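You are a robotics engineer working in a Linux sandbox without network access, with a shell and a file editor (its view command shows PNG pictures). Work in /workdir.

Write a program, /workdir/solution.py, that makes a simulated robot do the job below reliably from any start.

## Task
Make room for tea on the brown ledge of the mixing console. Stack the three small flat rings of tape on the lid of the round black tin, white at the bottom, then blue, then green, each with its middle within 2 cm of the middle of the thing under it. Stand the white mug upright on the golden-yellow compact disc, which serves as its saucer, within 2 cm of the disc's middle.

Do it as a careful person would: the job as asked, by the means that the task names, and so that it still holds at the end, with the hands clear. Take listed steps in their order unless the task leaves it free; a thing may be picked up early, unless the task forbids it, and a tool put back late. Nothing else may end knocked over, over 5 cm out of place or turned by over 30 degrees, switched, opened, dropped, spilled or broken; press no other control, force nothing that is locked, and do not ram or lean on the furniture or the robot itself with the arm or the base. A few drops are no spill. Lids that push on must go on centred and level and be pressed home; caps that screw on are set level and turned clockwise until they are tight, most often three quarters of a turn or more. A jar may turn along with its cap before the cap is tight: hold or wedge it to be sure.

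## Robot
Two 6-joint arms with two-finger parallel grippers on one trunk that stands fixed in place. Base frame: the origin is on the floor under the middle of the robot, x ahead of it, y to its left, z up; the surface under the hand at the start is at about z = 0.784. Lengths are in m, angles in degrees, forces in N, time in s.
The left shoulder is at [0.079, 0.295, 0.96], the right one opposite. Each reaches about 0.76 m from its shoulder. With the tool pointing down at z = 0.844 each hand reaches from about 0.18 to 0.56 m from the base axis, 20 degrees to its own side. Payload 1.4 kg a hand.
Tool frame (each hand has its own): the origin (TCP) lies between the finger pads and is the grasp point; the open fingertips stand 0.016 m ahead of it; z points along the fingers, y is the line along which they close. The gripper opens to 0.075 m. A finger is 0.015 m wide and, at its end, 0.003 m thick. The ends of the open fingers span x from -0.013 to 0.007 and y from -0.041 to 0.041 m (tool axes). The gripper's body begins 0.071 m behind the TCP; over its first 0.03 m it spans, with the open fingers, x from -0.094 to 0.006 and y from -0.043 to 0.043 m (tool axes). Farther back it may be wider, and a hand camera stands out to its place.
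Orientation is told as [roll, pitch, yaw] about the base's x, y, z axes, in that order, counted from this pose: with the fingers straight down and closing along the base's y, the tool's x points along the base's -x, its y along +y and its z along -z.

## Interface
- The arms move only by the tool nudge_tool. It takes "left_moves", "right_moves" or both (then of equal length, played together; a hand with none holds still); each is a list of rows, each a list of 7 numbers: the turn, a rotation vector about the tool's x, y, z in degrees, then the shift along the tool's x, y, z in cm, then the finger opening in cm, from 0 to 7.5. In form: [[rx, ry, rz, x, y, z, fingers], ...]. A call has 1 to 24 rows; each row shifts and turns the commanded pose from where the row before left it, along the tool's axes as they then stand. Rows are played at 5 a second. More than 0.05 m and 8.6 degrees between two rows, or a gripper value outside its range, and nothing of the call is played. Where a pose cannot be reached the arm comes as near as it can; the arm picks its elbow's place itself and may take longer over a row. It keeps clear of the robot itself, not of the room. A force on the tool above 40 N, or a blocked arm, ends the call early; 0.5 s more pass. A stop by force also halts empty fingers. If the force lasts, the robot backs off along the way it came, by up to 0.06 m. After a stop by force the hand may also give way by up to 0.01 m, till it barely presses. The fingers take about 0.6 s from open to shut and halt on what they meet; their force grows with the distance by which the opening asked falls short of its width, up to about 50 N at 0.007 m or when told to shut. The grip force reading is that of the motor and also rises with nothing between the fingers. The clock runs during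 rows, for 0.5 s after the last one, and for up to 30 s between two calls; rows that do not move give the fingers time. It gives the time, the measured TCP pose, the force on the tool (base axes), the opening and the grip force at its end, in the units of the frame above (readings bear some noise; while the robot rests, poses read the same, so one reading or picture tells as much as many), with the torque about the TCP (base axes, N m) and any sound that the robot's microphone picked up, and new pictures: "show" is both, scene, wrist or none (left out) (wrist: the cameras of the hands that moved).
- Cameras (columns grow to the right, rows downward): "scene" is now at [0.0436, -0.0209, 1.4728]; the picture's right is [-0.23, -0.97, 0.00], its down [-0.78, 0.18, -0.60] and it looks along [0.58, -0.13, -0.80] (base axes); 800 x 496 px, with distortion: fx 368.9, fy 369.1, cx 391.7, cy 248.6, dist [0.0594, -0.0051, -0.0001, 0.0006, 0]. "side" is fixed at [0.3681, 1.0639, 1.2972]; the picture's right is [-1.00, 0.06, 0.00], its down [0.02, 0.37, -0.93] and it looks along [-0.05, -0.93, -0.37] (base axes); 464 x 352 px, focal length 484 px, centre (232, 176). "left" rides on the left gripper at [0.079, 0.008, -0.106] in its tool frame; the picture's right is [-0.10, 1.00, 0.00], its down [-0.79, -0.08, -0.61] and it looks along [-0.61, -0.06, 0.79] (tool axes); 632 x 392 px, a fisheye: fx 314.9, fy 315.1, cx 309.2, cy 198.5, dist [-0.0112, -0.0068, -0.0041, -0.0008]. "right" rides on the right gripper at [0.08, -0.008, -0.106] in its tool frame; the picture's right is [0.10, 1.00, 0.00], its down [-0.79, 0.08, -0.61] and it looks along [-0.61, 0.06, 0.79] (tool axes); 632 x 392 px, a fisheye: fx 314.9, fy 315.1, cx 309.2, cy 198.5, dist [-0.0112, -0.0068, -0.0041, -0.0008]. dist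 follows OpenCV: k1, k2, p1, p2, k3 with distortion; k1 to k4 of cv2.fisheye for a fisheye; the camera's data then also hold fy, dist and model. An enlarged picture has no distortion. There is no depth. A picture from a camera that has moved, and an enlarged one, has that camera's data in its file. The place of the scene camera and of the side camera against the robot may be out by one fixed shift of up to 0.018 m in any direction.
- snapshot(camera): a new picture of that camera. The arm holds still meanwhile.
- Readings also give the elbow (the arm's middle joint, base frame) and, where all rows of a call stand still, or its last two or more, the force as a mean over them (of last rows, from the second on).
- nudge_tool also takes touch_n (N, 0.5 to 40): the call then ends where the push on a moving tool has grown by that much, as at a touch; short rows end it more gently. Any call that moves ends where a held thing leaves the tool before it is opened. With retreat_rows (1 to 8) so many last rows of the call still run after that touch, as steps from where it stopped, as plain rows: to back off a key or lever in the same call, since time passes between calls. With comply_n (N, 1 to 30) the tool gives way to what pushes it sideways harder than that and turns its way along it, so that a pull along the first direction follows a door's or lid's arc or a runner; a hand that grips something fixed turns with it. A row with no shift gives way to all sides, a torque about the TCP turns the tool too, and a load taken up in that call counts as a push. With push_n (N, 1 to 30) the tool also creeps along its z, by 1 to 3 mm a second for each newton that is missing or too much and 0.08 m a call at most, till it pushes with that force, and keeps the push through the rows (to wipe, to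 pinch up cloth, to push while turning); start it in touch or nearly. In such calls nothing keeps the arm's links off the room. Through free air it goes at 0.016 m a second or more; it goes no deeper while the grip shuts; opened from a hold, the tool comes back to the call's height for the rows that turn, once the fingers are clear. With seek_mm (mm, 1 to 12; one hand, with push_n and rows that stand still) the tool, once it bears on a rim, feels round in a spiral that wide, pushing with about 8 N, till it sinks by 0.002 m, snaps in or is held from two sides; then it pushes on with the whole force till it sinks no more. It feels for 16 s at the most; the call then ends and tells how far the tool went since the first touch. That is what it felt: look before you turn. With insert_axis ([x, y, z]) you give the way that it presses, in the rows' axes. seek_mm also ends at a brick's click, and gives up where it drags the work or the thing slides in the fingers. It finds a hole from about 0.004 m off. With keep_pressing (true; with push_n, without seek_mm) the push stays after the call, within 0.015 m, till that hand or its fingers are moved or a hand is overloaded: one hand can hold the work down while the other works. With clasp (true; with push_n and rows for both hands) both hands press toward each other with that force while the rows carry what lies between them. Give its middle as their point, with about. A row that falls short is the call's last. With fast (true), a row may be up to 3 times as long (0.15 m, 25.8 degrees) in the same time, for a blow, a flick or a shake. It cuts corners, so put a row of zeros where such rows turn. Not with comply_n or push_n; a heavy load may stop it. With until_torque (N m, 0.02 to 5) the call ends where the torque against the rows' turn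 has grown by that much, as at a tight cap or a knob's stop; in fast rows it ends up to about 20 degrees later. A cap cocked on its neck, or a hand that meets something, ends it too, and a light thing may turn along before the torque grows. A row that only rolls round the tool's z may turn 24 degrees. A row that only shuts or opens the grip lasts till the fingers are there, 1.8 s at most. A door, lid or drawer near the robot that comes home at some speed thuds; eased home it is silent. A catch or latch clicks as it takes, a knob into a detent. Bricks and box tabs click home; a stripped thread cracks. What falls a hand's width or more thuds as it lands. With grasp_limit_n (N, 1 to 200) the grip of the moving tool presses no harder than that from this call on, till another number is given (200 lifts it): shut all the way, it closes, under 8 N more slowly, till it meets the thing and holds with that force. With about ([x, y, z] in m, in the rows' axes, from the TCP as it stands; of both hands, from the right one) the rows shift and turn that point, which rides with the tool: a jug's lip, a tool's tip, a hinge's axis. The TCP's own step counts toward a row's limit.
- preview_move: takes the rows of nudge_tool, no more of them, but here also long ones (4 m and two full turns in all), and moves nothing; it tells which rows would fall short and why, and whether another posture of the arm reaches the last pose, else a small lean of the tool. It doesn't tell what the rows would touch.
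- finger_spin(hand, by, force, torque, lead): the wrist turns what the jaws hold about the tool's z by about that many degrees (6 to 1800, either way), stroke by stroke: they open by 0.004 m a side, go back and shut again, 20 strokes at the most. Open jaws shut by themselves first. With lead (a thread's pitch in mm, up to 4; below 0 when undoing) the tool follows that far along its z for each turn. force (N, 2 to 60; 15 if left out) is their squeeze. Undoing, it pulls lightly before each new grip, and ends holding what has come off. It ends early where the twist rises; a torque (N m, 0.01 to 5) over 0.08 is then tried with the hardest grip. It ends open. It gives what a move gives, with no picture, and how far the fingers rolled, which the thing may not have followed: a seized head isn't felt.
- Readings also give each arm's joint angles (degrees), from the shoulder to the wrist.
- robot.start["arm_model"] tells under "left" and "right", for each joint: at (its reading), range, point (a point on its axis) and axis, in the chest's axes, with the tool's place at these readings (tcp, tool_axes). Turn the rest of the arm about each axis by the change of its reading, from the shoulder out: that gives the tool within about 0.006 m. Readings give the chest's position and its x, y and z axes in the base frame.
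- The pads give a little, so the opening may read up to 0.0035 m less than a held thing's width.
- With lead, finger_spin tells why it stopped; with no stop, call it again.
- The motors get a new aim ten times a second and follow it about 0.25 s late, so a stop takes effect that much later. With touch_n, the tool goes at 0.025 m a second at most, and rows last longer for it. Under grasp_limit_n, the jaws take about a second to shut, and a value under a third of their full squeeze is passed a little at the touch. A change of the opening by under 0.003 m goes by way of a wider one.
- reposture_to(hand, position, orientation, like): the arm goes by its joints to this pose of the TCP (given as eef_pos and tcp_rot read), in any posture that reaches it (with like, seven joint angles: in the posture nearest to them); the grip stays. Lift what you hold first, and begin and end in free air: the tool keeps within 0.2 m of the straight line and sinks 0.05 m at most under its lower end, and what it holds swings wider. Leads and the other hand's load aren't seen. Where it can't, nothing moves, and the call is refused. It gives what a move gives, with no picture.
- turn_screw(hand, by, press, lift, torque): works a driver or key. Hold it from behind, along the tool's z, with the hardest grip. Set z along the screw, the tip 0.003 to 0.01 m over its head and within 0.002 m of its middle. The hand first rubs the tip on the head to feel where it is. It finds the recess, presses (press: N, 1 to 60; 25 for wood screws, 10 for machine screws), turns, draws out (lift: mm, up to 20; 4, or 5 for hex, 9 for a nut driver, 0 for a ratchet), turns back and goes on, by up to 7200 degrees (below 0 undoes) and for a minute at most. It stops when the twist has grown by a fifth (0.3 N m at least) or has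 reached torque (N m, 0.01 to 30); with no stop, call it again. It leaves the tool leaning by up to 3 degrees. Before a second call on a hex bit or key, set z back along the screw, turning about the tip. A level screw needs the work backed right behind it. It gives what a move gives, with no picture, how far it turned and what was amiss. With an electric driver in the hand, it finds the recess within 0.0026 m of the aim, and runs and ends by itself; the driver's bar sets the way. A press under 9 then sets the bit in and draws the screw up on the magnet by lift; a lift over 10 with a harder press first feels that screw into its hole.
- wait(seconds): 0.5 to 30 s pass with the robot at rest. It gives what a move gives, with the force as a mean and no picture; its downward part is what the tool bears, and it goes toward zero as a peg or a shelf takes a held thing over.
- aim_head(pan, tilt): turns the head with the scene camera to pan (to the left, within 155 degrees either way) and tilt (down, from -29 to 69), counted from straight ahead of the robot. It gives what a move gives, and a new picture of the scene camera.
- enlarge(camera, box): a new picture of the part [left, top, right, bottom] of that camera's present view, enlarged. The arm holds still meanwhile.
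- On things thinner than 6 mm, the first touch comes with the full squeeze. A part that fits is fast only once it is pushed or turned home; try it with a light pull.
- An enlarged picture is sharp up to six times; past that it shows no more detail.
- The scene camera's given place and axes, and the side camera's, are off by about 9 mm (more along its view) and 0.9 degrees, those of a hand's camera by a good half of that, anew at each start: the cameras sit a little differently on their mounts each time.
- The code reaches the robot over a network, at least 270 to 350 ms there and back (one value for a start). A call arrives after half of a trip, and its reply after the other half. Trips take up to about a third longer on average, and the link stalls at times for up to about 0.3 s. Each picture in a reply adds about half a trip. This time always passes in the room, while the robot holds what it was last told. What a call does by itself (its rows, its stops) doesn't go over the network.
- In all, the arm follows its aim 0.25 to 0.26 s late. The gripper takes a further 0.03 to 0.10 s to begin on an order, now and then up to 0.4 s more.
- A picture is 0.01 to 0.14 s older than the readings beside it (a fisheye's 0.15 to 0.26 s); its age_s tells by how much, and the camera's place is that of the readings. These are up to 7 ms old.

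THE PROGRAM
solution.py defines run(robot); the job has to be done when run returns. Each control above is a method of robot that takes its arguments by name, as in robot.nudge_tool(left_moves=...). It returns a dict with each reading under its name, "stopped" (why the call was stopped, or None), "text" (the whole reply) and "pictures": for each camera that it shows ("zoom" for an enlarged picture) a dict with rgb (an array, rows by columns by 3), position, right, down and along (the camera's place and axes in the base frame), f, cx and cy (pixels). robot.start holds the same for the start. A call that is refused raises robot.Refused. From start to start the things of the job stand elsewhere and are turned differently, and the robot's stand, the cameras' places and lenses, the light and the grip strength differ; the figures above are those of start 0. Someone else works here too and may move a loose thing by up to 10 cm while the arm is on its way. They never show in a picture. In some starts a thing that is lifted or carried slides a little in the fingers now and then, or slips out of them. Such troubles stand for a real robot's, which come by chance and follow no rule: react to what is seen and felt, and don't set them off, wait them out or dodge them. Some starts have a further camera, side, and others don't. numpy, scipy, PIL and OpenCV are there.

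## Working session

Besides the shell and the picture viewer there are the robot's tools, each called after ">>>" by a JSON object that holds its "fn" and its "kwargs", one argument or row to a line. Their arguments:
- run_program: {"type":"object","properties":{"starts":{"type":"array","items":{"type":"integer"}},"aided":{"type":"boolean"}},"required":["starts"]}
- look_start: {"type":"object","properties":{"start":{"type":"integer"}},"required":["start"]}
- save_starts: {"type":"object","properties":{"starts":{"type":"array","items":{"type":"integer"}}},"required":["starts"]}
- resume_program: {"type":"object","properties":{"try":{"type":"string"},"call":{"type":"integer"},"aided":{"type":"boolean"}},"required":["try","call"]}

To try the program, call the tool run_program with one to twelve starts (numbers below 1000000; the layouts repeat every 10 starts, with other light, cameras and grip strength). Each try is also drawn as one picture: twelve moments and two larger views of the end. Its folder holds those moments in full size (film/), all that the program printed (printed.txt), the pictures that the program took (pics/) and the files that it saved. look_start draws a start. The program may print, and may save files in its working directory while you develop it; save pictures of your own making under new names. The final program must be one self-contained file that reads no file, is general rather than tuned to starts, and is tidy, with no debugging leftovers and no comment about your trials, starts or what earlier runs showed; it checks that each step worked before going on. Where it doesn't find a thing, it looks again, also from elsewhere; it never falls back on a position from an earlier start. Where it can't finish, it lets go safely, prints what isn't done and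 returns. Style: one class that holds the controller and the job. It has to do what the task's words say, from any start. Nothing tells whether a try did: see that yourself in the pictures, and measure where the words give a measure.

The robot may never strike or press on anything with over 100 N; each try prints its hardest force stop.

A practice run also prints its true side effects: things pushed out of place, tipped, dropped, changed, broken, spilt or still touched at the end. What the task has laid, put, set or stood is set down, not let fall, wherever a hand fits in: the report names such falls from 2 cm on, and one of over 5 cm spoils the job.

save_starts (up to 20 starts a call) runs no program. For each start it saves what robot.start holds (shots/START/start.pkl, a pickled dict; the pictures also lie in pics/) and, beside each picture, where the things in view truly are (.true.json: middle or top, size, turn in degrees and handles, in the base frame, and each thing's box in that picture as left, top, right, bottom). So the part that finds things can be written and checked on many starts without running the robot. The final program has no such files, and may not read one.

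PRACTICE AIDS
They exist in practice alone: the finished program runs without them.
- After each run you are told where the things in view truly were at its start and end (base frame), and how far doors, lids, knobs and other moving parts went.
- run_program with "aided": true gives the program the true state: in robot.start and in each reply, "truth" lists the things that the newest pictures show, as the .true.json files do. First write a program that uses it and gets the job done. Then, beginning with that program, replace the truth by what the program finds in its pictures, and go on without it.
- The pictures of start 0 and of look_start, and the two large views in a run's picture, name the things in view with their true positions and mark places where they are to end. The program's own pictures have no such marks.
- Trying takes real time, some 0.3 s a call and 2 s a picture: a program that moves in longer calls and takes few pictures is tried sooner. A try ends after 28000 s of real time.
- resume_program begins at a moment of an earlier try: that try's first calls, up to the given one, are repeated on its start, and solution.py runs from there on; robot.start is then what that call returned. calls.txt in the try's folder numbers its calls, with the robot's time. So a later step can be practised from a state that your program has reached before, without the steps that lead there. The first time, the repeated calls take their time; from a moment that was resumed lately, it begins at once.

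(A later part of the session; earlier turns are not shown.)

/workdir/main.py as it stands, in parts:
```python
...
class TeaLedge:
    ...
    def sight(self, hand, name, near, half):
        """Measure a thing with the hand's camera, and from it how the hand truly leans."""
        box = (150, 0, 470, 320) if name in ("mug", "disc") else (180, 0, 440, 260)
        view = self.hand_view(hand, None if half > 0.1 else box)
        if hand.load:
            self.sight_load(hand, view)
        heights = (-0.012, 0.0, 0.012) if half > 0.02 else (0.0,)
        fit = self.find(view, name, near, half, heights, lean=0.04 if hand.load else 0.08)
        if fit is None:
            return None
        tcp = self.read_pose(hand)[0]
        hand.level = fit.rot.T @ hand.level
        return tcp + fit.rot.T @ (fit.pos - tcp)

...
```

>>> {"fn": "run_program", "kwargs": {
  "starts": [2,3,10,11,14,15,16,17,18,19],
  "aided": true
}}

```text
start 2: the program ran to its end; ended at 244 s after 120 calls; force stops 0; side effects: none; picture: runs/007_start2/film.png
truly, at the start (base frame, m): splicing tape middle [0.465, 0.193, 0.789], turned 70.0 degrees; drum damper tin middle [0.475, 0.097, 0.801], turned -90.0 degrees; splicing tape middle [0.373, 0.151, 0.789], turned -72.0 degrees; splicing tape middle [0.39, -0.028, 0.789], turned 147.0 degrees; mug middle [0.515, -0.029, 0.834], turned -90.0 degrees; blank disc middle [0.401, -0.208, 0.787], turned 28.0 degrees; number pad key middle [0.386, 0.48, 0.791], slid to -0.0 (shut 0.0, open 0.002); number pad key middle [0.386, 0.462, 0.791], slid to -0.0 (shut 0.0, open 0.002); number pad key middle [0.386, 0.499, 0.791], slid to -0.0 (shut 0.0, open 0.002); number pad key middle [0.386, 0.518, 0.791], slid to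 -0.0 (shut 0.0, open 0.002); east key middle [0.386, 0.544, 0.791], slid to -0.0 (shut 0.0, open 0.002); number pad key middle [0.405, 0.48, 0.791], slid to -0.0 (shut 0.0, open 0.002); number pad key middle [0.405, 0.462, 0.791], slid to -0.0 (shut 0.0, open 0.002); number pad key middle [0.405, 0.499, 0.791], slid to -0.0 (shut 0.0, open 0.002); number pad key middle [0.405, 0.518, 0.791], slid to -0.0 (shut 0.0, open 0.002); south key middle [0.386, 0.563, 0.791], slid to -0.0 (shut 0.0, open 0.002)
truly, at the end (base frame, m): splicing tape middle [0.477, 0.098, 0.819], turned 36.0 degrees; drum damper tin middle [0.474, 0.096, 0.801], turned -90.0 degrees; splicing tape middle [0.48, 0.095, 0.826], turned -84.0 degrees; splicing tape middle [0.475, 0.094, 0.833], turned 135.0 degrees; mug middle [0.396, -0.219, 0.835], turned -122.0 degrees; blank disc middle [0.401, -0.208, 0.787], turned 28.0 degrees; number pad key middle [0.386, 0.462, 0.791], slid to -0.0 (shut 0.0, open 0.002); number pad key middle [0.386, 0.48, 0.791], slid to -0.0 (shut 0.0, open 0.002); number pad key middle [0.386, 0.499, 0.791], slid to -0.0 (shut 0.0, open 0.002); number pad key middle [0.386, 0.518, 0.791], slid to -0.0 (shut 0.0, open 0.002); number pad key middle [0.405, 0.462, 0.791], slid to -0.0 (shut 0.0, open 0.002); number pad key middle [0.405, 0.48, 0.791], slid to -0.0 (shut 0.0, open 0.002); number pad key middle [0.405, 0.499, 0.791], slid to -0.0 (shut 0.0, open 0.002); east key middle [0.386, 0.544, 0.791], slid to -0.0 (shut 0.0, open 0.002); shift button middle [0.36, 0.284, 0.789], slid to -0.0 (shut 0.0, open 0.002); number pad key middle [0.405, 0.518, 0.791], slid to -0.0 (shut 0.0, open 0.002)
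truly, parts that move: number pad key slides from 0 (shut) to 2 (open) mm: -0 at the start, -0 to -0 on the way, -0 at the end; east key slides from 0 (shut) to 2 (open) mm: -0 at the start, -0 to -0 on the way, -0 at the end; south key slides from 0 (shut) to 2 (open) mm: -0 at the start, -0 to -0 on the way, -0 at the end; shift button slides from 0 (shut) to 2 (open) mm: -0 at the start, -0 to -0 on the way, -0 at the end; volume controller cut button slides from 0 (shut) to 2 (open) mm: -0 at the start, -0 to -0 on the way, -0 at the end; talkback button slides from 0 (shut) to 2 (open) mm: -0 at the start, -0 to -0 on the way, -0 at the end; mono button slides from 0 (shut) to 2 (open) mm: -0 at the start, -0 to -0 on the way, -0 at the end; volume controller trim knob turns from 0 (shut) to 270 (open) degrees: 162 at the start, 162 to 162 on the way, 162 at the end
Trouble: the white ring is no longer where it was.
Done: the rings are stacked on the tin and the mug stands on the disc.

start 3: the program ran to its end; ended at 245 s after 119 calls; force stops 0; side effects: none; picture: runs/007_start3/film.png
truly, at the start (base frame, m): splicing tape middle [0.542, 0.182, 0.789], turned 55.0 degrees; drum damper tin middle [0.547, 0.048, 0.801], turned 86.0 degrees; splicing tape middle [0.447, 0.124, 0.789], turned 5.0 degrees; splicing tape middle [0.42, -0.077, 0.789], turned 115.0 degrees; mug middle [0.562, -0.087, 0.834], turned -90.0 degrees; blank disc middle [0.49, -0.189, 0.787], turned -90.0 degrees; number pad key middle [0.436, 0.512, 0.791], slid to -0.0 (shut 0.0, open 0.002); number pad key middle [0.436, 0.53, 0.791], slid to -0.0 (shut 0.0, open 0.002); shift button middle [0.41, 0.334, 0.789], slid to -0.0 (shut 0.0, open 0.002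); number pad key middle [0.436, 0.549, 0.791], slid to -0.0 (shut 0.0, open 0.002); number pad key middle [0.455, 0.512, 0.791], slid to -0.0 (shut 0.0, open 0.002); number pad key middle [0.455, 0.53, 0.791], slid to -0.0 (shut 0.0, open 0.002); number pad key middle [0.436, 0.568, 0.791], slid to -0.0 (shut 0.0, open 0.002); number pad key middle [0.455, 0.549, 0.791], slid to -0.0 (shut 0.0, open 0.002); number pad key middle [0.474, 0.512, 0.791], slid to -0.0 (shut 0.0, open 0.002); east key middle [0.436, 0.594, 0.791], slid to -0.0 (shut 0.0, open 0.002)
truly, at the end (base frame, m): splicing tape middle [0.547, 0.048, 0.82], turned 29.0 degrees; drum damper tin middle [0.547, 0.048, 0.801], turned 86.0 degrees; splicing tape middle [0.547, 0.047, 0.827], turned 1.0 degrees; splicing tape middle [0.549, 0.048, 0.834], turned 106.0 degrees; mug middle [0.487, -0.196, 0.835], turned -104.0 degrees; blank disc middle [0.489, -0.191, 0.787], turned -90.0 degrees; shift button middle [0.41, 0.334, 0.789], slid to -0.0 (shut 0.0, open 0.002); number pad key middle [0.436, 0.512, 0.791], slid to -0.0 (shut 0.0, open 0.002); number pad key middle [0.436, 0.53, 0.791], slid to -0.0 (shut 0.0, open 0.002); number pad key middle [0.436, 0.549, 0.791], slid to -0.0 (shut 0.0, open 0.002); number pad key middle [0.455, 0.512, 0.791], slid to -0.0 (shut 0.0, open 0.002); number pad key middle [0.455, 0.53, 0.791], slid to -0.0 (shut 0.0, open 0.002); number pad key middle [0.436, 0.568, 0.791], slid to -0.0 (shut 0.0, open 0.002); trackpad middle [0.482, 0.422, 0.79], turned -91.0 degrees; number pad key middle [0.455, 0.549, 0.791], slid to -0.0 (shut 0.0, open 0.002); number pad key middle [0.474, 0.512, 0.791], slid to -0.0 (shut 0.0, open 0.002)
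truly, parts that move: number pad key slides from 0 (shut) to 2 (open) mm: -0 at the start, -0 to -0 on the way, -0 at the end; shift button slides from 0 (shut) to 2 (open) mm: -0 at the start, -0 to -0 on the way, -0 at the end; east key slides from 0 (shut) to 2 (open) mm: -0 at the start, -0 to -0 on the way, -0 at the end; volume controller cut button slides from 0 (shut) to 2 (open) mm: -0 at the start, -0 to -0 on the way, -0 at the end; volume controller trim knob turns from 0 (shut) to 270 (open) degrees: 162 at the start, 162 to 162 on the way, 162 at the end; talkback button slides from 0 (shut) to 2 (open) mm: -0 at the start, -0 to -0 on the way, -0 at the end; mono button slides from 0 (shut) to 2 (open) mm: -0 at the start, -0 to -0 on the way, -0 at the end; equaliser sub a gain knob turns from 0 (shut) to 270 (open) degrees: 135 at the start, 135 to 135 on the way, 135 at the end
Trouble: the white ring is no longer where it was.
Done: the rings are stacked on the tin and the mug stands on the disc.

start 10: the program ran to its end; ended at 429 s after 231 calls; force stops 0; side effects: none; picture: runs/007_start10/film.png
truly, at the start (base frame, m): splicing tape middle [0.471, 0.234, 0.789], turned -42.0 degrees; drum damper tin middle [0.475, 0.13, 0.801], turned -90.0 degrees; splicing tape middle [0.366, 0.209, 0.789], turned 131.0 degrees; splicing tape middle [0.405, 0.031, 0.789], turned -65.0 degrees; mug middle [0.513, -0.013, 0.834], turned -90.0 degrees; blank disc middle [0.407, -0.187, 0.787], turned 31.0 degrees; shift button middle [0.36, 0.334, 0.789], slid to -0.0 (shut 0.0, open 0.002); volume controller cut button middle [0.591, 0.289, 0.828], slid to -0.0 (shut 0.0, open 0.002); trackpad middle [0.432, 0.422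, 0.79], turned -91.0 degrees; volume controller trim knob middle [0.631, 0.289, 0.841], turned to 162.0 degrees (shut 0.0, open 270.0); volume controller middle [0.624, 0.289, 0.818], turned -90.0 degrees; number pad key middle [0.386, 0.512, 0.791], slid to -0.0 (shut 0.0, open 0.002); loop button middle [0.569, 0.424, 0.794], slid to -0.0 (shut 0.0, open 0.002); number pad key middle [0.405, 0.512, 0.791], slid to -0.0 (shut 0.0, open 0.002); number pad key middle [0.424, 0.512, 0.791], slid to -0.0 (shut 0.0, open 0.002); number pad key middle [0.443, 0.512, 0.791], slid to -0.0 (shut 0.0, open 0.002)
truly, at the end (base frame, m): splicing tape middle [0.477, 0.128, 0.819], turned -55.0 degrees; drum damper tin middle [0.475, 0.13, 0.801], turned -90.0 degrees; splicing tape middle [0.476, 0.129, 0.826], turned 116.0 degrees; splicing tape middle [0.475, 0.131, 0.833], turned -71.0 degrees; mug middle [0.401, -0.195, 0.835], turned -102.0 degrees; blank disc middle [0.408, -0.187, 0.787], turned 31.0 degrees; shift button middle [0.36, 0.334, 0.789], slid to -0.0 (shut 0.0, open 0.002); number pad key middle [0.386, 0.512, 0.791], slid to -0.0 (shut 0.0, open 0.002); number pad key middle [0.386, 0.53, 0.791], slid to -0.0 (shut 0.0, open 0.002); number pad key middle [0.405, 0.512, 0.791], slid to -0.0 (shut 0.0, open 0.002); number pad key middle [0.386, 0.549, 0.791], slid to -0.0 (shut 0.0, open 0.002); number pad key middle [0.405, 0.53, 0.791], slid to -0.0 (shut 0.0, open 0.002); number pad key middle [0.386, 0.568, 0.791], slid to -0.0 (shut 0.0, open 0.002); trackpad middle [0.432, 0.422, 0.79], turned -91.0 degrees; number pad key middle [0.405, 0.549, 0.791], slid to -0.0 (shut 0.0, open 0.002); number pad key middle [0.424, 0.512, 0.791], slid to -0.0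 (shut 0.0, open 0.002)
truly, parts that move: shift button slides from 0 (shut) to 2 (open) mm: -0 at the start, -0 to -0 on the way, -0 at the end; volume controller cut button slides from 0 (shut) to 2 (open) mm: -0 at the start, -0 to -0 on the way, -0 at the end; volume controller trim knob turns from 0 (shut) to 270 (open) degrees: 162 at the start, 162 to 162 on the way, 162 at the end; number pad key slides from 0 (shut) to 2 (open) mm: -0 at the start, -0 to -0 on the way, -0 at the end; loop button slides from 0 (shut) to 2 (open) mm: -0 at the start, -0 to -0 on the way, -0 at the end; talkback button slides from 0 (shut) to 2 (open) mm: -0 at the start, -0 to -0 on the way, -0 at the end; mono button slides from 0 (shut) to 2 (open) mm: -0 at the start, -0 to -0 on the way, -0 at the end; dim button slides from 0 (shut) to 2 (open) mm: -0 at the start, -0 to -0 on the way, -0 at the end
Trouble: the right hand did not get there: it fell short.
Trouble: the right hand did not get there: it fell short.
Trouble: the mug does not come to rest on the disc.
Done: the rings are stacked on the tin and the mug stands on the disc.

start 11: the program ran to its end; ended at 246 s after 117 calls; force stops 0; side effects: none; picture: runs/007_start11/film.png
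truly, at the start (base frame, m): splicing tape middle [0.395, 0.127, 0.789], turned 119.0 degrees; drum damper tin middle [0.424, -0.079, 0.801], turned 90.0 degrees; splicing tape middle [0.349, 0.031, 0.789], turned 19.0 degrees; splicing tape middle [0.317, -0.094, 0.789], turned 11.0 degrees; mug middle [0.433, -0.198, 0.833], turned -90.0 degrees; blank disc middle [0.39, -0.309, 0.787], turned -90.0 degrees; number pad key middle [0.336, 0.412, 0.791], slid to -0.0 (shut 0.0, open 0.002); number pad key middle [0.336, 0.43, 0.791], slid to -0.0 (shut 0.0, open 0.002); number pad key middle [0.336, 0.449, 0.791], slid to -0.0 (shut 0.0, open 0.002); number pad key middle [0.355, 0.412, 0.791], slid to -0.0 (shut 0.0, open 0.002); number pad key middle [0.355, 0.43, 0.791], slid to -0.0 (shut 0.0, open 0.002); number pad key middle [0.336, 0.468, 0.791], slid to -0.0 (shut 0.0, open 0.002); number pad key middle [0.355, 0.449, 0.791], slid to -0.0 (shut 0.0, open 0.002); number pad key middle [0.374, 0.412, 0.791], slid to -0.0 (shut 0.0, open 0.002); number pad key middle [0.374, 0.43, 0.791], slid to -0.0 (shut 0.0, open 0.002); number pad key middle [0.355, 0.468, 0.791], slid to -0.0 (shut 0.0, open 0.002)
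truly, at the end (base frame, m): splicing tape middle [0.42, -0.08, 0.819], turned 82.0 degrees; drum damper tin middle [0.424, -0.079, 0.801], turned 90.0 degrees; splicing tape middle [0.425, -0.081, 0.826], turned -3.0 degrees; splicing tape middle [0.424, -0.077, 0.833], turned -39.0 degrees; mug middle [0.389, -0.316, 0.835], turned -99.0 degrees; blank disc middle [0.39, -0.309, 0.787], turned -90.0 degrees; number pad key middle [0.336, 0.43, 0.791], slid to -0.0 (shut 0.0, open 0.002); number pad key middle [0.336, 0.412, 0.791], slid to -0.0 (shut 0.0, open 0.002); number pad key middle [0.336, 0.449, 0.791], slid to -0.0 (shut 0.0, open 0.002); number pad key middle [0.336, 0.468, 0.791], slid to -0.0 (shut 0.0, open 0.002); number pad key middle [0.355, 0.43, 0.791], slid to -0.0 (shut 0.0, open 0.002); number pad key middle [0.355, 0.412, 0.791], slid to -0.0 (shut 0.0, open 0.002); east key middle [0.336, 0.494, 0.791], slid to -0.0 (shut 0.0, open 0.002); number pad key middle [0.355, 0.449, 0.791], slid to -0.0 (shut 0.0, open 0.002); number pad key middle [0.355, 0.468, 0.791], slid to -0.0 (shut 0.0, open 0.002); south key middle [0.336, 0.513, 0.791], slid to -0.0 (shut 0.0, open 0.002)
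truly, parts that move: number pad key slides from 0 (shut) to 2 (open) mm: -0 at the start, -0 to -0 on the way, -0 at the end; east key slides from 0 (shut) to 2 (open) mm: -0 at the start, -0 to -0 on the way, -0 at the end; south key slides from 0 (shut) to 2 (open) mm: -0 at the start, -0 to -0 on the way, -0 at the end; shift button slides from 0 (shut) to 2 (open) mm: -0 at the start, -0 to -0 on the way, -0 at the end; volume controller cut button slides from 0 (shut) to 2 (open) mm: -0 at the start, -0 to -0 on the way, -0 at the end; talkback button slides from 0 (shut) to 2 (open) mm: -0 at the start, -0 to -0 on the way, -0 at the end; mono button slides from 0 (shut) to 2 (open) mm: -0 at the start, -0 to -0 on the way, -0 at the end; volume controller trim knob turns from 0 (shut) to 270 (open) degrees: 162 at the start, 162 to 162 on the way, 162 at the end
Trouble: things round the white ring may have been moved.
Done: the rings are stacked on the tin and the mug stands on the disc.

start 14: the program ran to its end; ended at 273 s after 130 calls; force stops 0; side effects: none; picture: runs/007_start14/film.png
truly, at the start (base frame, m): splicing tape middle [0.424, 0.228, 0.789], turned -179.0 degrees; drum damper tin middle [0.427, 0.03, 0.801], turned 90.0 degrees; splicing tape middle [0.355, 0.141, 0.789], turned 22.0 degrees; splicing tape middle [0.333, 0.023, 0.789], turned -5.0 degrees; mug middle [0.42, -0.118, 0.833], turned -90.0 degrees; blank disc middle [0.379, -0.263, 0.787], turned -168.0 degrees; number pad key middle [0.336, 0.462, 0.791], slid to -0.0 (shut 0.0, open 0.002); number pad key middle [0.336, 0.48, 0.791], slid to -0.0 (shut 0.0, open 0.002); number pad key middle [0.336, 0.499, 0.791], slid to -0.0 (shut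 0.0, open 0.002); number pad key middle [0.336, 0.518, 0.791], slid to -0.0 (shut 0.0, open 0.002); number pad key middle [0.355, 0.462, 0.791], slid to -0.0 (shut 0.0, open 0.002); number pad key middle [0.355, 0.48, 0.791], slid to -0.0 (shut 0.0, open 0.002); number pad key middle [0.355, 0.499, 0.791], slid to -0.0 (shut 0.0, open 0.002); number pad key middle [0.355, 0.518, 0.791], slid to -0.0 (shut 0.0, open 0.002); east key middle [0.336, 0.544, 0.791], slid to -0.0 (shut 0.0, open 0.002); number pad key middle [0.374, 0.462, 0.791], slid to -0.0 (shut 0.0, open 0.002)
truly, at the end (base frame, m): splicing tape middle [0.428, 0.027, 0.819], turned 134.0 degrees; drum damper tin middle [0.427, 0.03, 0.801], turned 90.0 degrees; splicing tape middle [0.43, 0.028, 0.826], turned 13.0 degrees; splicing tape middle [0.429, 0.029, 0.833], turned 7.0 degrees; mug middle [0.376, -0.273, 0.835], turned -123.0 degrees; blank disc middle [0.379, -0.263, 0.787], turned -168.0 degrees; number pad key middle [0.336, 0.462, 0.791], slid to -0.0 (shut 0.0, open 0.002); number pad key middle [0.336, 0.48, 0.791], slid to -0.0 (shut 0.0, open 0.002); number pad key middle [0.336, 0.499, 0.791], slid to -0.0 (shut 0.0, open 0.002); number pad key middle [0.355, 0.462, 0.791], slid to -0.0 (shut 0.0, open 0.002); number pad key middle [0.336, 0.518, 0.791], slid to -0.0 (shut 0.0, open 0.002); number pad key middle [0.355, 0.48, 0.791], slid to -0.0 (shut 0.0, open 0.002); number pad key middle [0.355, 0.499, 0.791], slid to -0.0 (shut 0.0, open 0.002); number pad key middle [0.374, 0.462, 0.791], slid to -0.0 (shut 0.0, open 0.002); number pad key middle [0.355, 0.518, 0.791], slid to -0.0 (shut 0.0, open 0.002); east key middle [0.336, 0.544, 0.791], slid to -0.0 (shut 0.0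, open 0.002)
truly, parts that move: number pad key slides from 0 (shut) to 2 (open) mm: -0 at the start, -0 to -0 on the way, -0 at the end; east key slides from 0 (shut) to 2 (open) mm: -0 at the start, -0 to -0 on the way, -0 at the end; shift button slides from 0 (shut) to 2 (open) mm: -0 at the start, -0 to -0 on the way, -0 at the end; volume controller cut button slides from 0 (shut) to 2 (open) mm: -0 at the start, -0 to -0 on the way, -0 at the end; talkback button slides from 0 (shut) to 2 (open) mm: -0 at the start, -0 to -0 on the way, -0 at the end; mono button slides from 0 (shut) to 2 (open) mm: -0 at the start, -0 to -0 on the way, -0 at the end; volume controller trim knob turns from 0 (shut) to 270 (open) degrees: 162 at the start, 162 to 162 on the way, 162 at the end; dim button slides from 0 (shut) to 2 (open) mm: -0 at the start, -0 to -0 on the way, -0 at the end
Trouble: the mug is no longer where it was.
Trouble: things round the mug may have been moved.
Done: the rings are stacked on the tin and the mug stands on the disc.

start 15: the program ran to its end; ended at 225 s after 112 calls; force stops 0; side effects: none; picture: runs/007_start15/film.png
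truly, at the start (base frame, m): splicing tape middle [0.489, 0.135, 0.789], turned -58.0 degrees; drum damper tin middle [0.428, -0.011, 0.801], turned -85.0 degrees; splicing tape middle [0.371, 0.109, 0.789], turned 82.0 degrees; splicing tape middle [0.398, -0.129, 0.789], turned -70.0 degrees; mug middle [0.521, -0.182, 0.835], turned -90.0 degrees; blank disc middle [0.44, -0.241, 0.787], turned -90.0 degrees; number pad key middle [0.386, 0.462, 0.791], slid to -0.0 (shut 0.0, open 0.002); number pad key middle [0.386, 0.48, 0.791], slid to -0.0 (shut 0.0, open 0.002); number pad key middle [0.386, 0.499, 0.791], slid to -0.0 (shut 0.0, open 0.002); number pad key middle [0.405, 0.462, 0.791], slid to -0.0 (shut 0.0, open 0.002); number pad key middle [0.405, 0.48, 0.791], slid to -0.0 (shut 0.0, open 0.002); number pad key middle [0.386, 0.518, 0.791], slid to -0.0 (shut 0.0, open 0.002); number pad key middle [0.405, 0.499, 0.791], slid to -0.0 (shut 0.0, open 0.002); number pad key middle [0.424, 0.462, 0.791], slid to -0.0 (shut 0.0, open 0.002); number pad key middle [0.405, 0.518, 0.791], slid to -0.0 (shut 0.0, open 0.002); number pad key middle [0.424, 0.48, 0.791], slid to -0.0 (shut 0.0, open 0.002)
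truly, at the end (base frame, m): splicing tape middle [0.427, -0.014, 0.819], turned -77.0 degrees; drum damper tin middle [0.426, -0.013, 0.801], turned -84.0 degrees; splicing tape middle [0.427, -0.014, 0.826], turned 62.0 degrees; splicing tape middle [0.426, -0.014, 0.833], turned -67.0 degrees; mug middle [0.439, -0.25, 0.835], turned -102.0 degrees; blank disc middle [0.44, -0.241, 0.787], turned -90.0 degrees; number pad key middle [0.386, 0.462, 0.791], slid to -0.0 (shut 0.0, open 0.002); number pad key middle [0.386, 0.48, 0.791], slid to -0.0 (shut 0.0, open 0.002); number pad key middle [0.386, 0.499, 0.791], slid to -0.0 (shut 0.0, open 0.002); number pad key middle [0.386, 0.518, 0.791], slid to -0.0 (shut 0.0, open 0.002); number pad key middle [0.405, 0.462, 0.791], slid to -0.0 (shut 0.0, open 0.002); number pad key middle [0.405, 0.48, 0.791], slid to -0.0 (shut 0.0, open 0.002); number pad key middle [0.405, 0.499, 0.791], slid to -0.0 (shut 0.0, open 0.002); east key middle [0.386, 0.544, 0.791], slid to -0.0 (shut 0.0, open 0.002); number pad key middle [0.405, 0.518, 0.791], slid to -0.0 (shut 0.0, open 0.002); shift button middle [0.36, 0.284, 0.789], slid to -0.0 (shut 0.0, open 0.002)
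truly, parts that move: number pad key slides from 0 (shut) to 2 (open) mm: -0 at the start, -0 to -0 on the way, -0 at the end; east key slides from 0 (shut) to 2 (open) mm: -0 at the start, -0 to -0 on the way, -0 at the end; shift button slides from 0 (shut) to 2 (open) mm: -0 at the start, -0 to -0 on the way, -0 at the end; volume controller cut button slides from 0 (shut) to 2 (open) mm: -0 at the start, -0 to -0 on the way, -0 at the end; talkback button slides from 0 (shut) to 2 (open) mm: -0 at the start, -0 to -0 on the way, -0 at the end; volume controller trim knob turns from 0 (shut) to 270 (open) degrees: 162 at the start, 162 to 162 on the way, 162 at the end; mono button slides from 0 (shut) to 2 (open) mm: -0 at the start, -0 to -0 on the way, -0 at the end; dim button slides from 0 (shut) to 2 (open) mm: -0 at the start, -0 to -0 on the way, -0 at the end
Done: the rings are stacked on the tin and the mug stands on the disc.

start 16: the program ran to its end; ended at 237 s after 120 calls; force stops 0; side effects: none; picture: runs/007_start16/film.png
truly, at the start (base frame, m): splicing tape middle [0.461, 0.235, 0.789], turned -158.0 degrees; drum damper tin middle [0.455, 0.095, 0.802], turned -90.0 degrees; splicing tape middle [0.327, 0.191, 0.789], turned -123.0 degrees; splicing tape middle [0.332, 0.052, 0.789], turned -127.0 degrees; mug middle [0.329, -0.075, 0.833], turned -90.0 degrees; blank disc middle [0.421, -0.155, 0.787], turned -90.0 degrees; number pad key middle [0.336, 0.512, 0.791], slid to -0.0 (shut 0.0, open 0.002); number pad key middle [0.336, 0.53, 0.791], slid to -0.0 (shut 0.0, open 0.002); number pad key middle [0.336, 0.549, 0.791], slid to -0.0 (shut 0.0, open 0.002); number pad key middle [0.355, 0.512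, 0.791], slid to -0.0 (shut 0.0, open 0.002); number pad key middle [0.355, 0.53, 0.791], slid to -0.0 (shut 0.0, open 0.002); number pad key middle [0.336, 0.568, 0.791], slid to -0.0 (shut 0.0, open 0.002); number pad key middle [0.355, 0.549, 0.791], slid to -0.0 (shut 0.0, open 0.002); number pad key middle [0.374, 0.512, 0.791], slid to -0.0 (shut 0.0, open 0.002); number pad key middle [0.355, 0.568, 0.791], slid to -0.0 (shut 0.0, open 0.002); number pad key middle [0.374, 0.53, 0.791], slid to -0.0 (shut 0.0, open 0.002)
truly, at the end (base frame, m): splicing tape middle [0.457, 0.095, 0.821], turned -175.0 degrees; drum damper tin middle [0.455, 0.095, 0.802], turned -90.0 degrees; splicing tape middle [0.456, 0.093, 0.828], turned -133.0 degrees; splicing tape middle [0.456, 0.094, 0.835], turned -73.0 degrees; mug middle [0.416, -0.163, 0.835], turned -112.0 degrees; blank disc middle [0.421, -0.155, 0.787], turned -90.0 degrees; shift button middle [0.31, 0.334, 0.789], slid to -0.0 (shut 0.0, open 0.002); number pad key middle [0.336, 0.512, 0.791], slid to -0.0 (shut 0.0, open 0.002); number pad key middle [0.336, 0.53, 0.791], slid to -0.0 (shut 0.0, open 0.002); number pad key middle [0.355, 0.512, 0.791], slid to -0.0 (shut 0.0, open 0.002); trackpad middle [0.382, 0.422, 0.79], turned -91.0 degrees; number pad key middle [0.336, 0.549, 0.791], slid to -0.0 (shut 0.0, open 0.002); number pad key middle [0.355, 0.53, 0.791], slid to -0.0 (shut 0.0, open 0.002); number pad key middle [0.374, 0.512, 0.791], slid to -0.0 (shut 0.0, open 0.002); number pad key middle [0.336, 0.568, 0.791], slid to -0.0 (shut 0.0, open 0.002); number pad key middle [0.355, 0.549, 0.791], slid to -0.0 (shut 0.0, open 0.002)
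truly, parts that move: number pad key slides from 0 (shut) to 2 (open) mm: -0 at the start, -0 to -0 on the way, -0 at the end; shift button slides from 0 (shut) to 2 (open) mm: -0 at the start, -0 to -0 on the way, -0 at the end; volume controller cut button slides from 0 (shut) to 2 (open) mm: -0 at the start, -0 to -0 on the way, -0 at the end; talkback button slides from 0 (shut) to 2 (open) mm: -0 at the start, -0 to -0 on the way, -0 at the end; volume controller trim knob turns from 0 (shut) to 270 (open) degrees: 162 at the start, 162 to 162 on the way, 162 at the end; mono button slides from 0 (shut) to 2 (open) mm: -0 at the start, -0 to -0 on the way, -0 at the end; dim button slides from 0 (shut) to 2 (open) mm: -0 at the start, -0 to -0 on the way, -0 at the end; loop button slides from 0 (shut) to 2 (open) mm: -0 at the start, -0 to -0 on the way, -0 at the end
Trouble: the blue ring is no longer where it was.
Done: the rings are stacked on the tin and the mug stands on the disc.

start 17: the program ran to its end; ended at 223 s after 116 calls; force stops 0; side effects: none; picture: runs/007_start17/film.png
truly, at the start (base frame, m): splicing tape middle [0.445, 0.202, 0.789], turned -149.0 degrees; drum damper tin middle [0.505, -0.018, 0.802], turned -144.0 degrees; splicing tape middle [0.421, 0.108, 0.789], turned 63.0 degrees; splicing tape middle [0.368, 0.002, 0.789], turned -27.0 degrees; mug middle [0.394, -0.126, 0.833], turned -90.0 degrees; blank disc middle [0.44, -0.249, 0.787], turned -90.0 degrees; number pad key middle [0.386, 0.462, 0.791], slid to -0.0 (shut 0.0, open 0.002); number pad key middle [0.386, 0.48, 0.791], slid to -0.0 (shut 0.0, open 0.002); number pad key middle [0.386, 0.499, 0.791], slid to -0.0 (shut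 0.0, open 0.002); number pad key middle [0.405, 0.462, 0.791], slid to -0.0 (shut 0.0, open 0.002); number pad key middle [0.386, 0.518, 0.791], slid to -0.0 (shut 0.0, open 0.002); number pad key middle [0.405, 0.48, 0.791], slid to -0.0 (shut 0.0, open 0.002); number pad key middle [0.405, 0.499, 0.791], slid to -0.0 (shut 0.0, open 0.002); east key middle [0.386, 0.544, 0.791], slid to -0.0 (shut 0.0, open 0.002); number pad key middle [0.405, 0.518, 0.791], slid to -0.0 (shut 0.0, open 0.002); number pad key middle [0.424, 0.462, 0.791], slid to -0.0 (shut 0.0, open 0.002)
truly, at the end (base frame, m): splicing tape middle [0.507, -0.019, 0.821], turned -170.0 degrees; drum damper tin middle [0.505, -0.019, 0.802], turned -145.0 degrees; splicing tape middle [0.506, -0.02, 0.828], turned 55.0 degrees; splicing tape middle [0.507, -0.018, 0.835], turned -29.0 degrees; mug middle [0.431, -0.253, 0.835], turned -116.0 degrees; blank disc middle [0.44, -0.249, 0.787], turned -90.0 degrees; number pad key middle [0.386, 0.462, 0.791], slid to -0.0 (shut 0.0, open 0.002); number pad key middle [0.386, 0.48, 0.791], slid to -0.0 (shut 0.0, open 0.002); number pad key middle [0.386, 0.499, 0.791], slid to -0.0 (shut 0.0, open 0.002); number pad key middle [0.405, 0.462, 0.791], slid to -0.0 (shut 0.0, open 0.002); number pad key middle [0.386, 0.518, 0.791], slid to -0.0 (shut 0.0, open 0.002); number pad key middle [0.405, 0.48, 0.791], slid to -0.0 (shut 0.0, open 0.002); shift button middle [0.36, 0.284, 0.789], slid to -0.0 (shut 0.0, open 0.002); number pad key middle [0.405, 0.499, 0.791], slid to -0.0 (shut 0.0, open 0.002); east key middle [0.386, 0.544, 0.791], slid to -0.0 (shut 0.0, open 0.002); number pad key middle [0.405, 0.518, 0.791], slid to -0.0 (shut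 0.0, open 0.002)
truly, parts that move: number pad key slides from 0 (shut) to 2 (open) mm: -0 at the start, -0 to -0 on the way, -0 at the end; east key slides from 0 (shut) to 2 (open) mm: -0 at the start, -0 to -0 on the way, -0 at the end; shift button slides from 0 (shut) to 2 (open) mm: -0 at the start, -0 to -0 on the way, -0 at the end; volume controller cut button slides from 0 (shut) to 2 (open) mm: -0 at the start, -0 to -0 on the way, -0 at the end; talkback button slides from 0 (shut) to 2 (open) mm: -0 at the start, -0 to -0 on the way, -0 at the end; mono button slides from 0 (shut) to 2 (open) mm: -0 at the start, -0 to -0 on the way, -0 at the end; volume controller trim knob turns from 0 (shut) to 270 (open) degrees: 162 at the start, 162 to 162 on the way, 162 at the end; loop button slides from 0 (shut) to 2 (open) mm: -0 at the start, -0 to -0 on the way, -0 at the end
Done: the rings are stacked on the tin and the mug stands on the disc.

start 18: the program ran to its end; ended at 231 s after 119 calls; force stops 0; side effects: none; picture: runs/007_start18/film.png
truly, at the start (base frame, m): splicing tape middle [0.497, 0.261, 0.789], turned -163.0 degrees; drum damper tin middle [0.504, 0.095, 0.802], turned -90.0 degrees; splicing tape middle [0.42, 0.222, 0.789], turned -167.0 degrees; splicing tape middle [0.39, 0.089, 0.789], turned -96.0 degrees; mug middle [0.447, -0.113, 0.833], turned -90.0 degrees; blank disc middle [0.406, -0.216, 0.787], turned 114.0 degrees; number pad key middle [0.386, 0.512, 0.791], slid to -0.0 (shut 0.0, open 0.002); number pad key middle [0.386, 0.53, 0.791], slid to -0.0 (shut 0.0, open 0.002); number pad key middle [0.386, 0.549, 0.791], slid to -0.0 (shut 0.0, open 0.002); number pad key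 middle [0.405, 0.512, 0.791], slid to -0.0 (shut 0.0, open 0.002); number pad key middle [0.386, 0.568, 0.791], slid to -0.0 (shut 0.0, open 0.002); number pad key middle [0.405, 0.53, 0.791], slid to -0.0 (shut 0.0, open 0.002); number pad key middle [0.405, 0.549, 0.791], slid to -0.0 (shut 0.0, open 0.002); number pad key middle [0.424, 0.512, 0.791], slid to -0.0 (shut 0.0, open 0.002); east key middle [0.386, 0.594, 0.791], slid to -0.0 (shut 0.0, open 0.002); number pad key middle [0.405, 0.568, 0.791], slid to -0.0 (shut 0.0, open 0.002)
truly, at the end (base frame, m): splicing tape middle [0.505, 0.095, 0.821], turned 177.0 degrees; drum damper tin middle [0.503, 0.095, 0.802], turned -90.0 degrees; splicing tape middle [0.505, 0.094, 0.828], turned 172.0 degrees; splicing tape middle [0.504, 0.095, 0.835], turned -89.0 degrees; mug middle [0.403, -0.221, 0.835], turned -103.0 degrees; blank disc middle [0.406, -0.216, 0.787], turned 114.0 degrees; shift button middle [0.36, 0.334, 0.789], slid to -0.0 (shut 0.0, open 0.002); number pad key middle [0.386, 0.512, 0.791], slid to -0.0 (shut 0.0, open 0.002); number pad key middle [0.386, 0.53, 0.791], slid to -0.0 (shut 0.0, open 0.002); number pad key middle [0.405, 0.512, 0.791], slid to -0.0 (shut 0.0, open 0.002); number pad key middle [0.386, 0.549, 0.791], slid to -0.0 (shut 0.0, open 0.002); trackpad middle [0.432, 0.422, 0.79], turned -91.0 degrees; number pad key middle [0.405, 0.53, 0.791], slid to -0.0 (shut 0.0, open 0.002); number pad key middle [0.386, 0.568, 0.791], slid to -0.0 (shut 0.0, open 0.002); number pad key middle [0.424, 0.512, 0.791], slid to -0.0 (shut 0.0, open 0.002); number pad key middle [0.405, 0.549, 0.791], slid to -0.0 (shut 0.0, open 0.002)
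truly, parts that move: number pad key slides from 0 (shut) to 2 (open) mm: -0 at the start, -0 to -0 on the way, -0 at the end; east key slides from 0 (shut) to 2 (open) mm: -0 at the start, -0 to -0 on the way, -0 at the end; shift button slides from 0 (shut) to 2 (open) mm: -0 at the start, -0 to -0 on the way, -0 at the end; volume controller cut button slides from 0 (shut) to 2 (open) mm: -0 at the start, -0 to -0 on the way, -0 at the end; talkback button slides from 0 (shut) to 2 (open) mm: -0 at the start, -0 to -0 on the way, -0 at the end; mono button slides from 0 (shut) to 2 (open) mm: -0 at the start, -0 to -0 on the way, -0 at the end; volume controller trim knob turns from 0 (shut) to 270 (open) degrees: 162 at the start, 162 to 162 on the way, 162 at the end; dim button slides from 0 (shut) to 2 (open) mm: -0 at the start, -0 to -0 on the way, -0 at the end
Trouble: the blue ring is no longer where it was.
Done: the rings are stacked on the tin and the mug stands on the disc.

start 19: the program ran to its end; ended at 223 s after 111 calls; force stops 0; side effects: none; picture: runs/007_start19/film.png
truly, at the start (base frame, m): splicing tape middle [0.525, 0.224, 0.789], turned 150.0 degrees; drum damper tin middle [0.532, 0.09, 0.801], turned 15.0 degrees; splicing tape middle [0.411, 0.189, 0.79], turned 172.0 degrees; splicing tape middle [0.427, 0.054, 0.789], turned 177.0 degrees; mug middle [0.43, -0.052, 0.833], turned -90.0 degrees; blank disc middle [0.47, -0.183, 0.787], turned 87.0 degrees; number pad key middle [0.436, 0.499, 0.791], slid to -0.0 (shut 0.0, open 0.002); number pad key middle [0.436, 0.48, 0.791], slid to -0.0 (shut 0.0, open 0.002); number pad key middle [0.436, 0.518, 0.791], slid to -0.0 (shut 0.0, open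 0.002); number pad key middle [0.436, 0.462, 0.791], slid to -0.0 (shut 0.0, open 0.002); east key middle [0.436, 0.544, 0.791], slid to -0.0 (shut 0.0, open 0.002); south key middle [0.436, 0.563, 0.791], slid to -0.0 (shut 0.0, open 0.002); number pad key middle [0.455, 0.499, 0.791], slid to -0.0 (shut 0.0, open 0.002); number pad key middle [0.455, 0.48, 0.791], slid to -0.0 (shut 0.0, open 0.002); number pad key middle [0.455, 0.518, 0.791], slid to -0.0 (shut 0.0, open 0.002); west key middle [0.436, 0.582, 0.791], slid to -0.0 (shut 0.0, open 0.002)
truly, at the end (base frame, m): splicing tape middle [0.533, 0.091, 0.819], turned 176.0 degrees; drum damper tin middle [0.532, 0.09, 0.801], turned 15.0 degrees; splicing tape middle [0.533, 0.089, 0.826], turned 144.0 degrees; splicing tape middle [0.534, 0.09, 0.833], turned -144.0 degrees; mug middle [0.467, -0.192, 0.835], turned -102.0 degrees; blank disc middle [0.47, -0.183, 0.787], turned 87.0 degrees; number pad key middle [0.436, 0.462, 0.791], slid to -0.0 (shut 0.0, open 0.002); number pad key middle [0.436, 0.48, 0.791], slid to -0.0 (shut 0.0, open 0.002); number pad key middle [0.436, 0.499, 0.791], slid to -0.0 (shut 0.0, open 0.002); number pad key middle [0.436, 0.518, 0.791], slid to -0.0 (shut 0.0, open 0.002); number pad key middle [0.455, 0.462, 0.791], slid to -0.0 (shut 0.0, open 0.002); number pad key middle [0.455, 0.48, 0.791], slid to -0.0 (shut 0.0, open 0.002); east key middle [0.436, 0.544, 0.791], slid to -0.0 (shut 0.0, open 0.002); shift button middle [0.41, 0.284, 0.789], slid to -0.0 (shut 0.0, open 0.002); number pad key middle [0.455, 0.499, 0.791], slid to -0.0 (shut 0.0, open 0.002); number pad key middle [0.455, 0.518, 0.791], slid to -0.0 (shut 0.0, open 0.002)
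truly, parts that move: number pad key slides from 0 (shut) to 2 (open) mm: -0 at the start, -0 to -0 on the way, -0 at the end; east key slides from 0 (shut) to 2 (open) mm: -0 at the start, -0 to -0 on the way, -0 at the end; south key slides from 0 (shut) to 2 (open) mm: -0 at the start, -0 to -0 on the way, -0 at the end; west key slides from 0 (shut) to 2 (open) mm: -0 at the start, -0 to -0 on the way, -0 at the end; shift button slides from 0 (shut) to 2 (open) mm: -0 at the start, -0 to -0 on the way, -0 at the end; volume controller cut button slides from 0 (shut) to 2 (open) mm: -0 at the start, -0 to -0 on the way, -0 at the end; mono button slides from 0 (shut) to 2 (open) mm: -0 at the start, -0 to -0 on the way, -0 at the end; talkback button slides from 0 (shut) to 2 (open) mm: -0 at the start, -0 to -0 on the way, -0 at the end
Done: the rings are stacked on the tin and the mug stands on the disc.
```

```bash
cd /workdir; sed -n '/plan mug/,$p' runs/007_start10/trace.txt | cut -c1-135 | sed 's/sight_load      //' | head -60; for s in 2 3 14 16 18; do echo "-- $s"; grep -B2 -A3 "NONE" runs/007_start$s/trace.txt | grep -v "rise\|raised\|Trouble" | cut -c1-170; done
```

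```text
#86 t166 plan mug cost 0.7 right tilt 30 yaw 32 side 1 (0.9s)
#89 t178 find_mount [-0.6 -6.1  0.3] [ 0.3 -0.1 -0.2] (0.5s)
#89 t178 sight mug moved [-11.4   9.4   2.8] rel(f,l,z) [  74.9   14.  -146. ] level [-3.4  3.1] q 0.64 seen 0.99 (0.9s)
#90 t178 as_surveyed True (0.1s)
#90 t178 plan mug cost 0.7 right tilt 30 yaw 32 side 1 (0.6s)
#92 t182 sight mug moved [0.7 3.1 2.9] rel(f,l,z) [   1.8  -33.5 -116.9] level [-3.6  3.5] q 0.70 seen 0.89 (0.2s)
#95 t188 lower err [0.3 1.  1.7] tip [487.4  44.5 865.7] F [0.6, -0.2, 1.9] op 0.0439 0N (0.0s)
#96 t188 sight mug moved [ 2.5  0.8 -0.1] rel(f,l,z) [  1.2 -38.3 -70.7] level [-3.4  3.4] q 0.65 seen 0.84 (0.2s)
#97 t191 set_fingers tip [488.1  43.7 865.5] F [-1.1, -2.3, 1.2] op 0.0061 50N (0.0s)
#97 t191 route [[389.0, -136.0, 886.0]] (0.3s)
#98 t193 rise tip [481.3  38.7 877.4] F [-6.3, -5.5, -3.3] op 0.0061 50N (0.0s)
#100 t197 load (f,l,z) [ -3.7 -35.3 -70.9] lean(f,l) 2.6 -0.4 q 0.62 seen 0.79 (0.3s)
#100 t197 sight disc moved [10.  -4.4 -1.4] rel(f,l,z) [ 12.5 -52.4 -81.5] level [-3.   1.7] q 0.78 seen 0.30 (0.6s)
#102 t200 load (f,l,z) [ -3.1 -35.3 -70.8] lean(f,l) 2.0 -0.6 q 0.63 seen 0.78 (0.2s)
#102 t200 sight disc moved [ 1.4 -1.1 -1.9] rel(f,l,z) [  5.1 -45.7 -84. ] level [-3.2  2.1] q 0.69 seen 0.35 (0.4s)
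#105 t206 lower err [-0.1  0.2  1.8] tip [ 402.  -141.7  865. ] F [-5.9, -1.7, -0.1] op 0.0061 49N (0.0s)
#106 t206 load (f,l,z) [ -1.4 -35.9 -70.4] lean(f,l) 0.7 0.1 q 0.63 seen 0.78 (0.2s)
#106 t206 sight disc NONE (0.3s)
#107 t206 load (f,l,z) [ -1.6 -36.1 -70.4] lean(f,l) 0.6 0.0 q 0.58 seen 0.79 (0.1s)
#107 t206 sight disc NONE (0.7s)
#108 t206 route [[390.0, -136.0, 886.0]] (0.3s)
#109 t210 rise tip [ 389.9 -145.7  869.3] F [2.2, 0.9, -6.7] op 0.0061 50N (0.0s)
#111 t212 load (f,l,z) [ -4.  -36.  -70.6] lean(f,l) 2.6 -0.1 q 0.62 seen 0.79 (0.2s)
#111 t212 sight disc moved [12.2 -1.3 -2.5] rel(f,l,z) [ 11.4 -48.7 -83.2] level [-1.9  0.7] q 0.64 seen 0.30 (0.6s)
#113 t214 load (f,l,z) [ -2.6 -35.5 -70.8] lean(f,l) 1.9 -0.4 q 0.58 seen 0.79 (0.2s)
#113 t214 sight disc moved [ 1.7 -1.2 -0.9] rel(f,l,z) [  5.  -46.2 -83.5] level [-1.7  0.2] q 0.63 seen 0.30 (0.4s)
#116 t220 lower err [2.3 0.8 2.1] tip [ 406.5 -137.6  865.2] F [-4.7, -1.7, -1.3] op 0.0061 50N (0.0s)
#117 t220 load (f,l,z) [ -0.6 -35.5 -70.9] lean(f,l) 0.3 -0.2 q 0.62 seen 0.77 (0.2s)
#117 t220 sight disc NONE (0.3s)
#118 t220 load (f,l,z) [ -0.8 -35.5 -70.8] lean(f,l) 0.1 -0.5 q 0.57 seen 0.78 (0.1s)
#118 t220 sight disc NONE (0.7s)
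#119 t220 route [[389.0, -134.0, 886.0]] (0.3s)
#120 t225 rise tip [ 395.7 -141.6  870.4] F [0.3, 1.1, -5.7] op 0.0061 50N (0.0s)
#122 t226 load (f,l,z) [ -3.9 -35.4 -71.3] lean(f,l) 2.8 -0.2 q 0.60 seen 0.79 (0.2s)
#122 t226 sight disc moved [ 17.9  -2.9 -11.9] rel(f,l,z) [ 17.  -52.1 -91.9] level [-3.2  1. ] q 0.34 seen 0.48 (0.6s)
#124 t230 load (f,l,z) [ -3.2 -35.2 -70.9] lean(f,l) 2.1 -0.4 q 0.62 seen 0.79 (0.2s)
#124 t230 sight disc moved [-0.6 -2.7  0.6] rel(f,l,z) [  2.1 -46.6 -85.5] level [-3.3  1. ] q 0.55 seen 0.27 (0.4s)
#129 t238 lower err [5.  1.4 9.6] tip [ 411.6 -139.   865.1] F [-3.2, -0.1, -0.9] op 0.0061 50N (0.0s)
#130 t238 load (f,l,z) [  0.3 -36.8 -70.3] lean(f,l) -0.9 0.6 q 0.60 seen 0.78 (0.2s)
#130 t238 sight disc moved [ 3.9  2.8 -3.5] rel(f,l,z) [ -7.6 -40.5 -84.9] level [-3.5  1.4] q 0.58 seen 0.27 (0.3s)
#132 t241 load (f,l,z) [ -0.6 -36.2 -70.7] lean(f,l) 0.0 0.2 q 0.62 seen 0.79 (0.2s)
#132 t241 sight disc moved [-1.4  1.6  0.5] rel(f,l,z) [ -5.9 -39.1 -85.4] level [-3.2  2.1] q 0.55 seen 0.30 (0.3s)
#137 t250 lower err [ 1.8 -0.2 11.9] tip [ 410.5 -135.9  864.5] F [-3.1, -2.4, -0.3] op 0.0061 50N (0.0s)
#138 t250 load (f,l,z) [ -1.6 -36.5 -70.4] lean(f,l) 0.3 0.4 q 0.64 seen 0.78 (0.3s)
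#138 t250 sight disc moved [-1.5  2.3 -3.9] rel(f,l,z) [ -8.6 -39.3 -87.6] level [-3.3  3.8] q 0.55 seen 0.28 (0.4s)
#140 t252 load (f,l,z) [ -2.2 -36.5 -70.2] lean(f,l) 0.7 0.6 q 0.59 seen 0.78 (0.2s)
#140 t252 sight disc moved [ 3.7  2.1 -1.2] rel(f,l,z) [ -3.1 -39.  -89.8] level [-2.8  3.6] q 0.55 seen 0.28 (0.3s)
   #142 lower raised the right hand did not get there: it fell short
#142 t257 route [[466.0, 35.0, 886.0]] (0.3s)
#143 t259 rise tip [ 430.6 -123.2  866.9] F [-1.3, -0.8, 0.2] op 0.0061 50N (0.0s)
#147 t268 lower err [-1.  -3.8 -3. ] tip [464.5  30.8 862.6] F [-2.1, -3.4, 11.6] op 0.0061 50N (0.0s)
#148 t270 set_fingers tip [456.3  31.7 842.9] F [0.7, -0.7, 3.1] op 0.0302 0N (0.0s)
Trouble: the right hand did not get there: it fell short.
   #149 rise raised the right hand did not get there: it fell short
   #149 survey raised the right hand did not get there: it fell short
Trouble: the right hand did not get there: it fell short.
#150 t273 rise tip [437.3  23.3 874.8] F [0.4, 0.1, -2.1] op 0.0302 0N (0.0s)
#154 t283 survey {'mug': [474, -17, 786], 'tin': [482, 118, 786], 'green': [482, 120, 830], 'disc': [411, -199, 786]} stack ['white', '
#154 t283 plan mug cost 0.0 right tilt 25 yaw 34 side 1 (1.1s)
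#157 t294 sight mug moved [ 1.  -1.9 -5.4] rel(f,l,z) [  84.4   -4.3 -153.7] level [-3.1  2.4] q 0.71 seen 1.00 (0.5s)
-- 2
#8 t22 as_surveyed True (0.1s)
#8 t22 plan white cost 1.9 left tilt 30 yaw -43 side 0 (0.3s)
#10 t27 sight white NONE (0.1s)
#15 t37 survey {'mug': [530, -2, 786], 'tin': [486, 106, 786], 'disc': [410, -201, 786], 'white': [531, 212, 786], 'blue': [384, 162, 786], 'green': [400, -19, 786]} stac
-- 3
#8 t24 as_surveyed True (0.1s)
#8 t24 plan white cost 0.5 left tilt 25 yaw -12 side 0 (0.3s)
#11 t30 sight white NONE (0.2s)
#16 t41 survey {'mug': [595, -65, 786], 'tin': [586, 54, 786], 'disc': [522, -186, 786], 'white': [535, 267, 786], 'blue': [485, 133, 786], 'green': [453, -71, 786]} stac
-- 14
#93 t189 as_surveyed True (0.1s)
#93 t189 plan mug cost 0.1 right tilt 25 yaw 33 side 1 (0.8s)
#95 t194 sight mug NONE (0.3s)
#98 t202 survey {'mug': [355, -37, 786], 'tin': [400, 44, 786], 'green': [401, 43, 830], 'disc': [351, -246, 786]} stack ['white', 'blue', 'green'] handle -90.0 ledge [36
-- 16
#34 t69 as_surveyed True (0.1s)
#34 t69 plan blue cost 0.1 left tilt 25 yaw -24 side 0 (0.3s)
#36 t74 sight blue NONE (0.1s)
#41 t84 survey {'mug': [337, -63, 786], 'tin': [460, 86, 786], 'white': [461, 87, 816], 'disc': [426, -160, 786], 'blue': [417, 196, 786], 'green': [337, 45, 786]} stack 
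-- 18
#34 t69 as_surveyed True (0.1s)
#34 t69 plan blue cost 0.0 left tilt 25 yaw -11 side 0 (0.3s)
#36 t73 sight blue NONE (0.1s)
#41 t83 survey {'mug': [448, -86, 786], 'tin': [504, 105, 786], 'white': [506, 104, 816], 'disc': [405, -204, 786], 'blue': [471, 243, 786], 'green': [391, 98, 786]} stac
```

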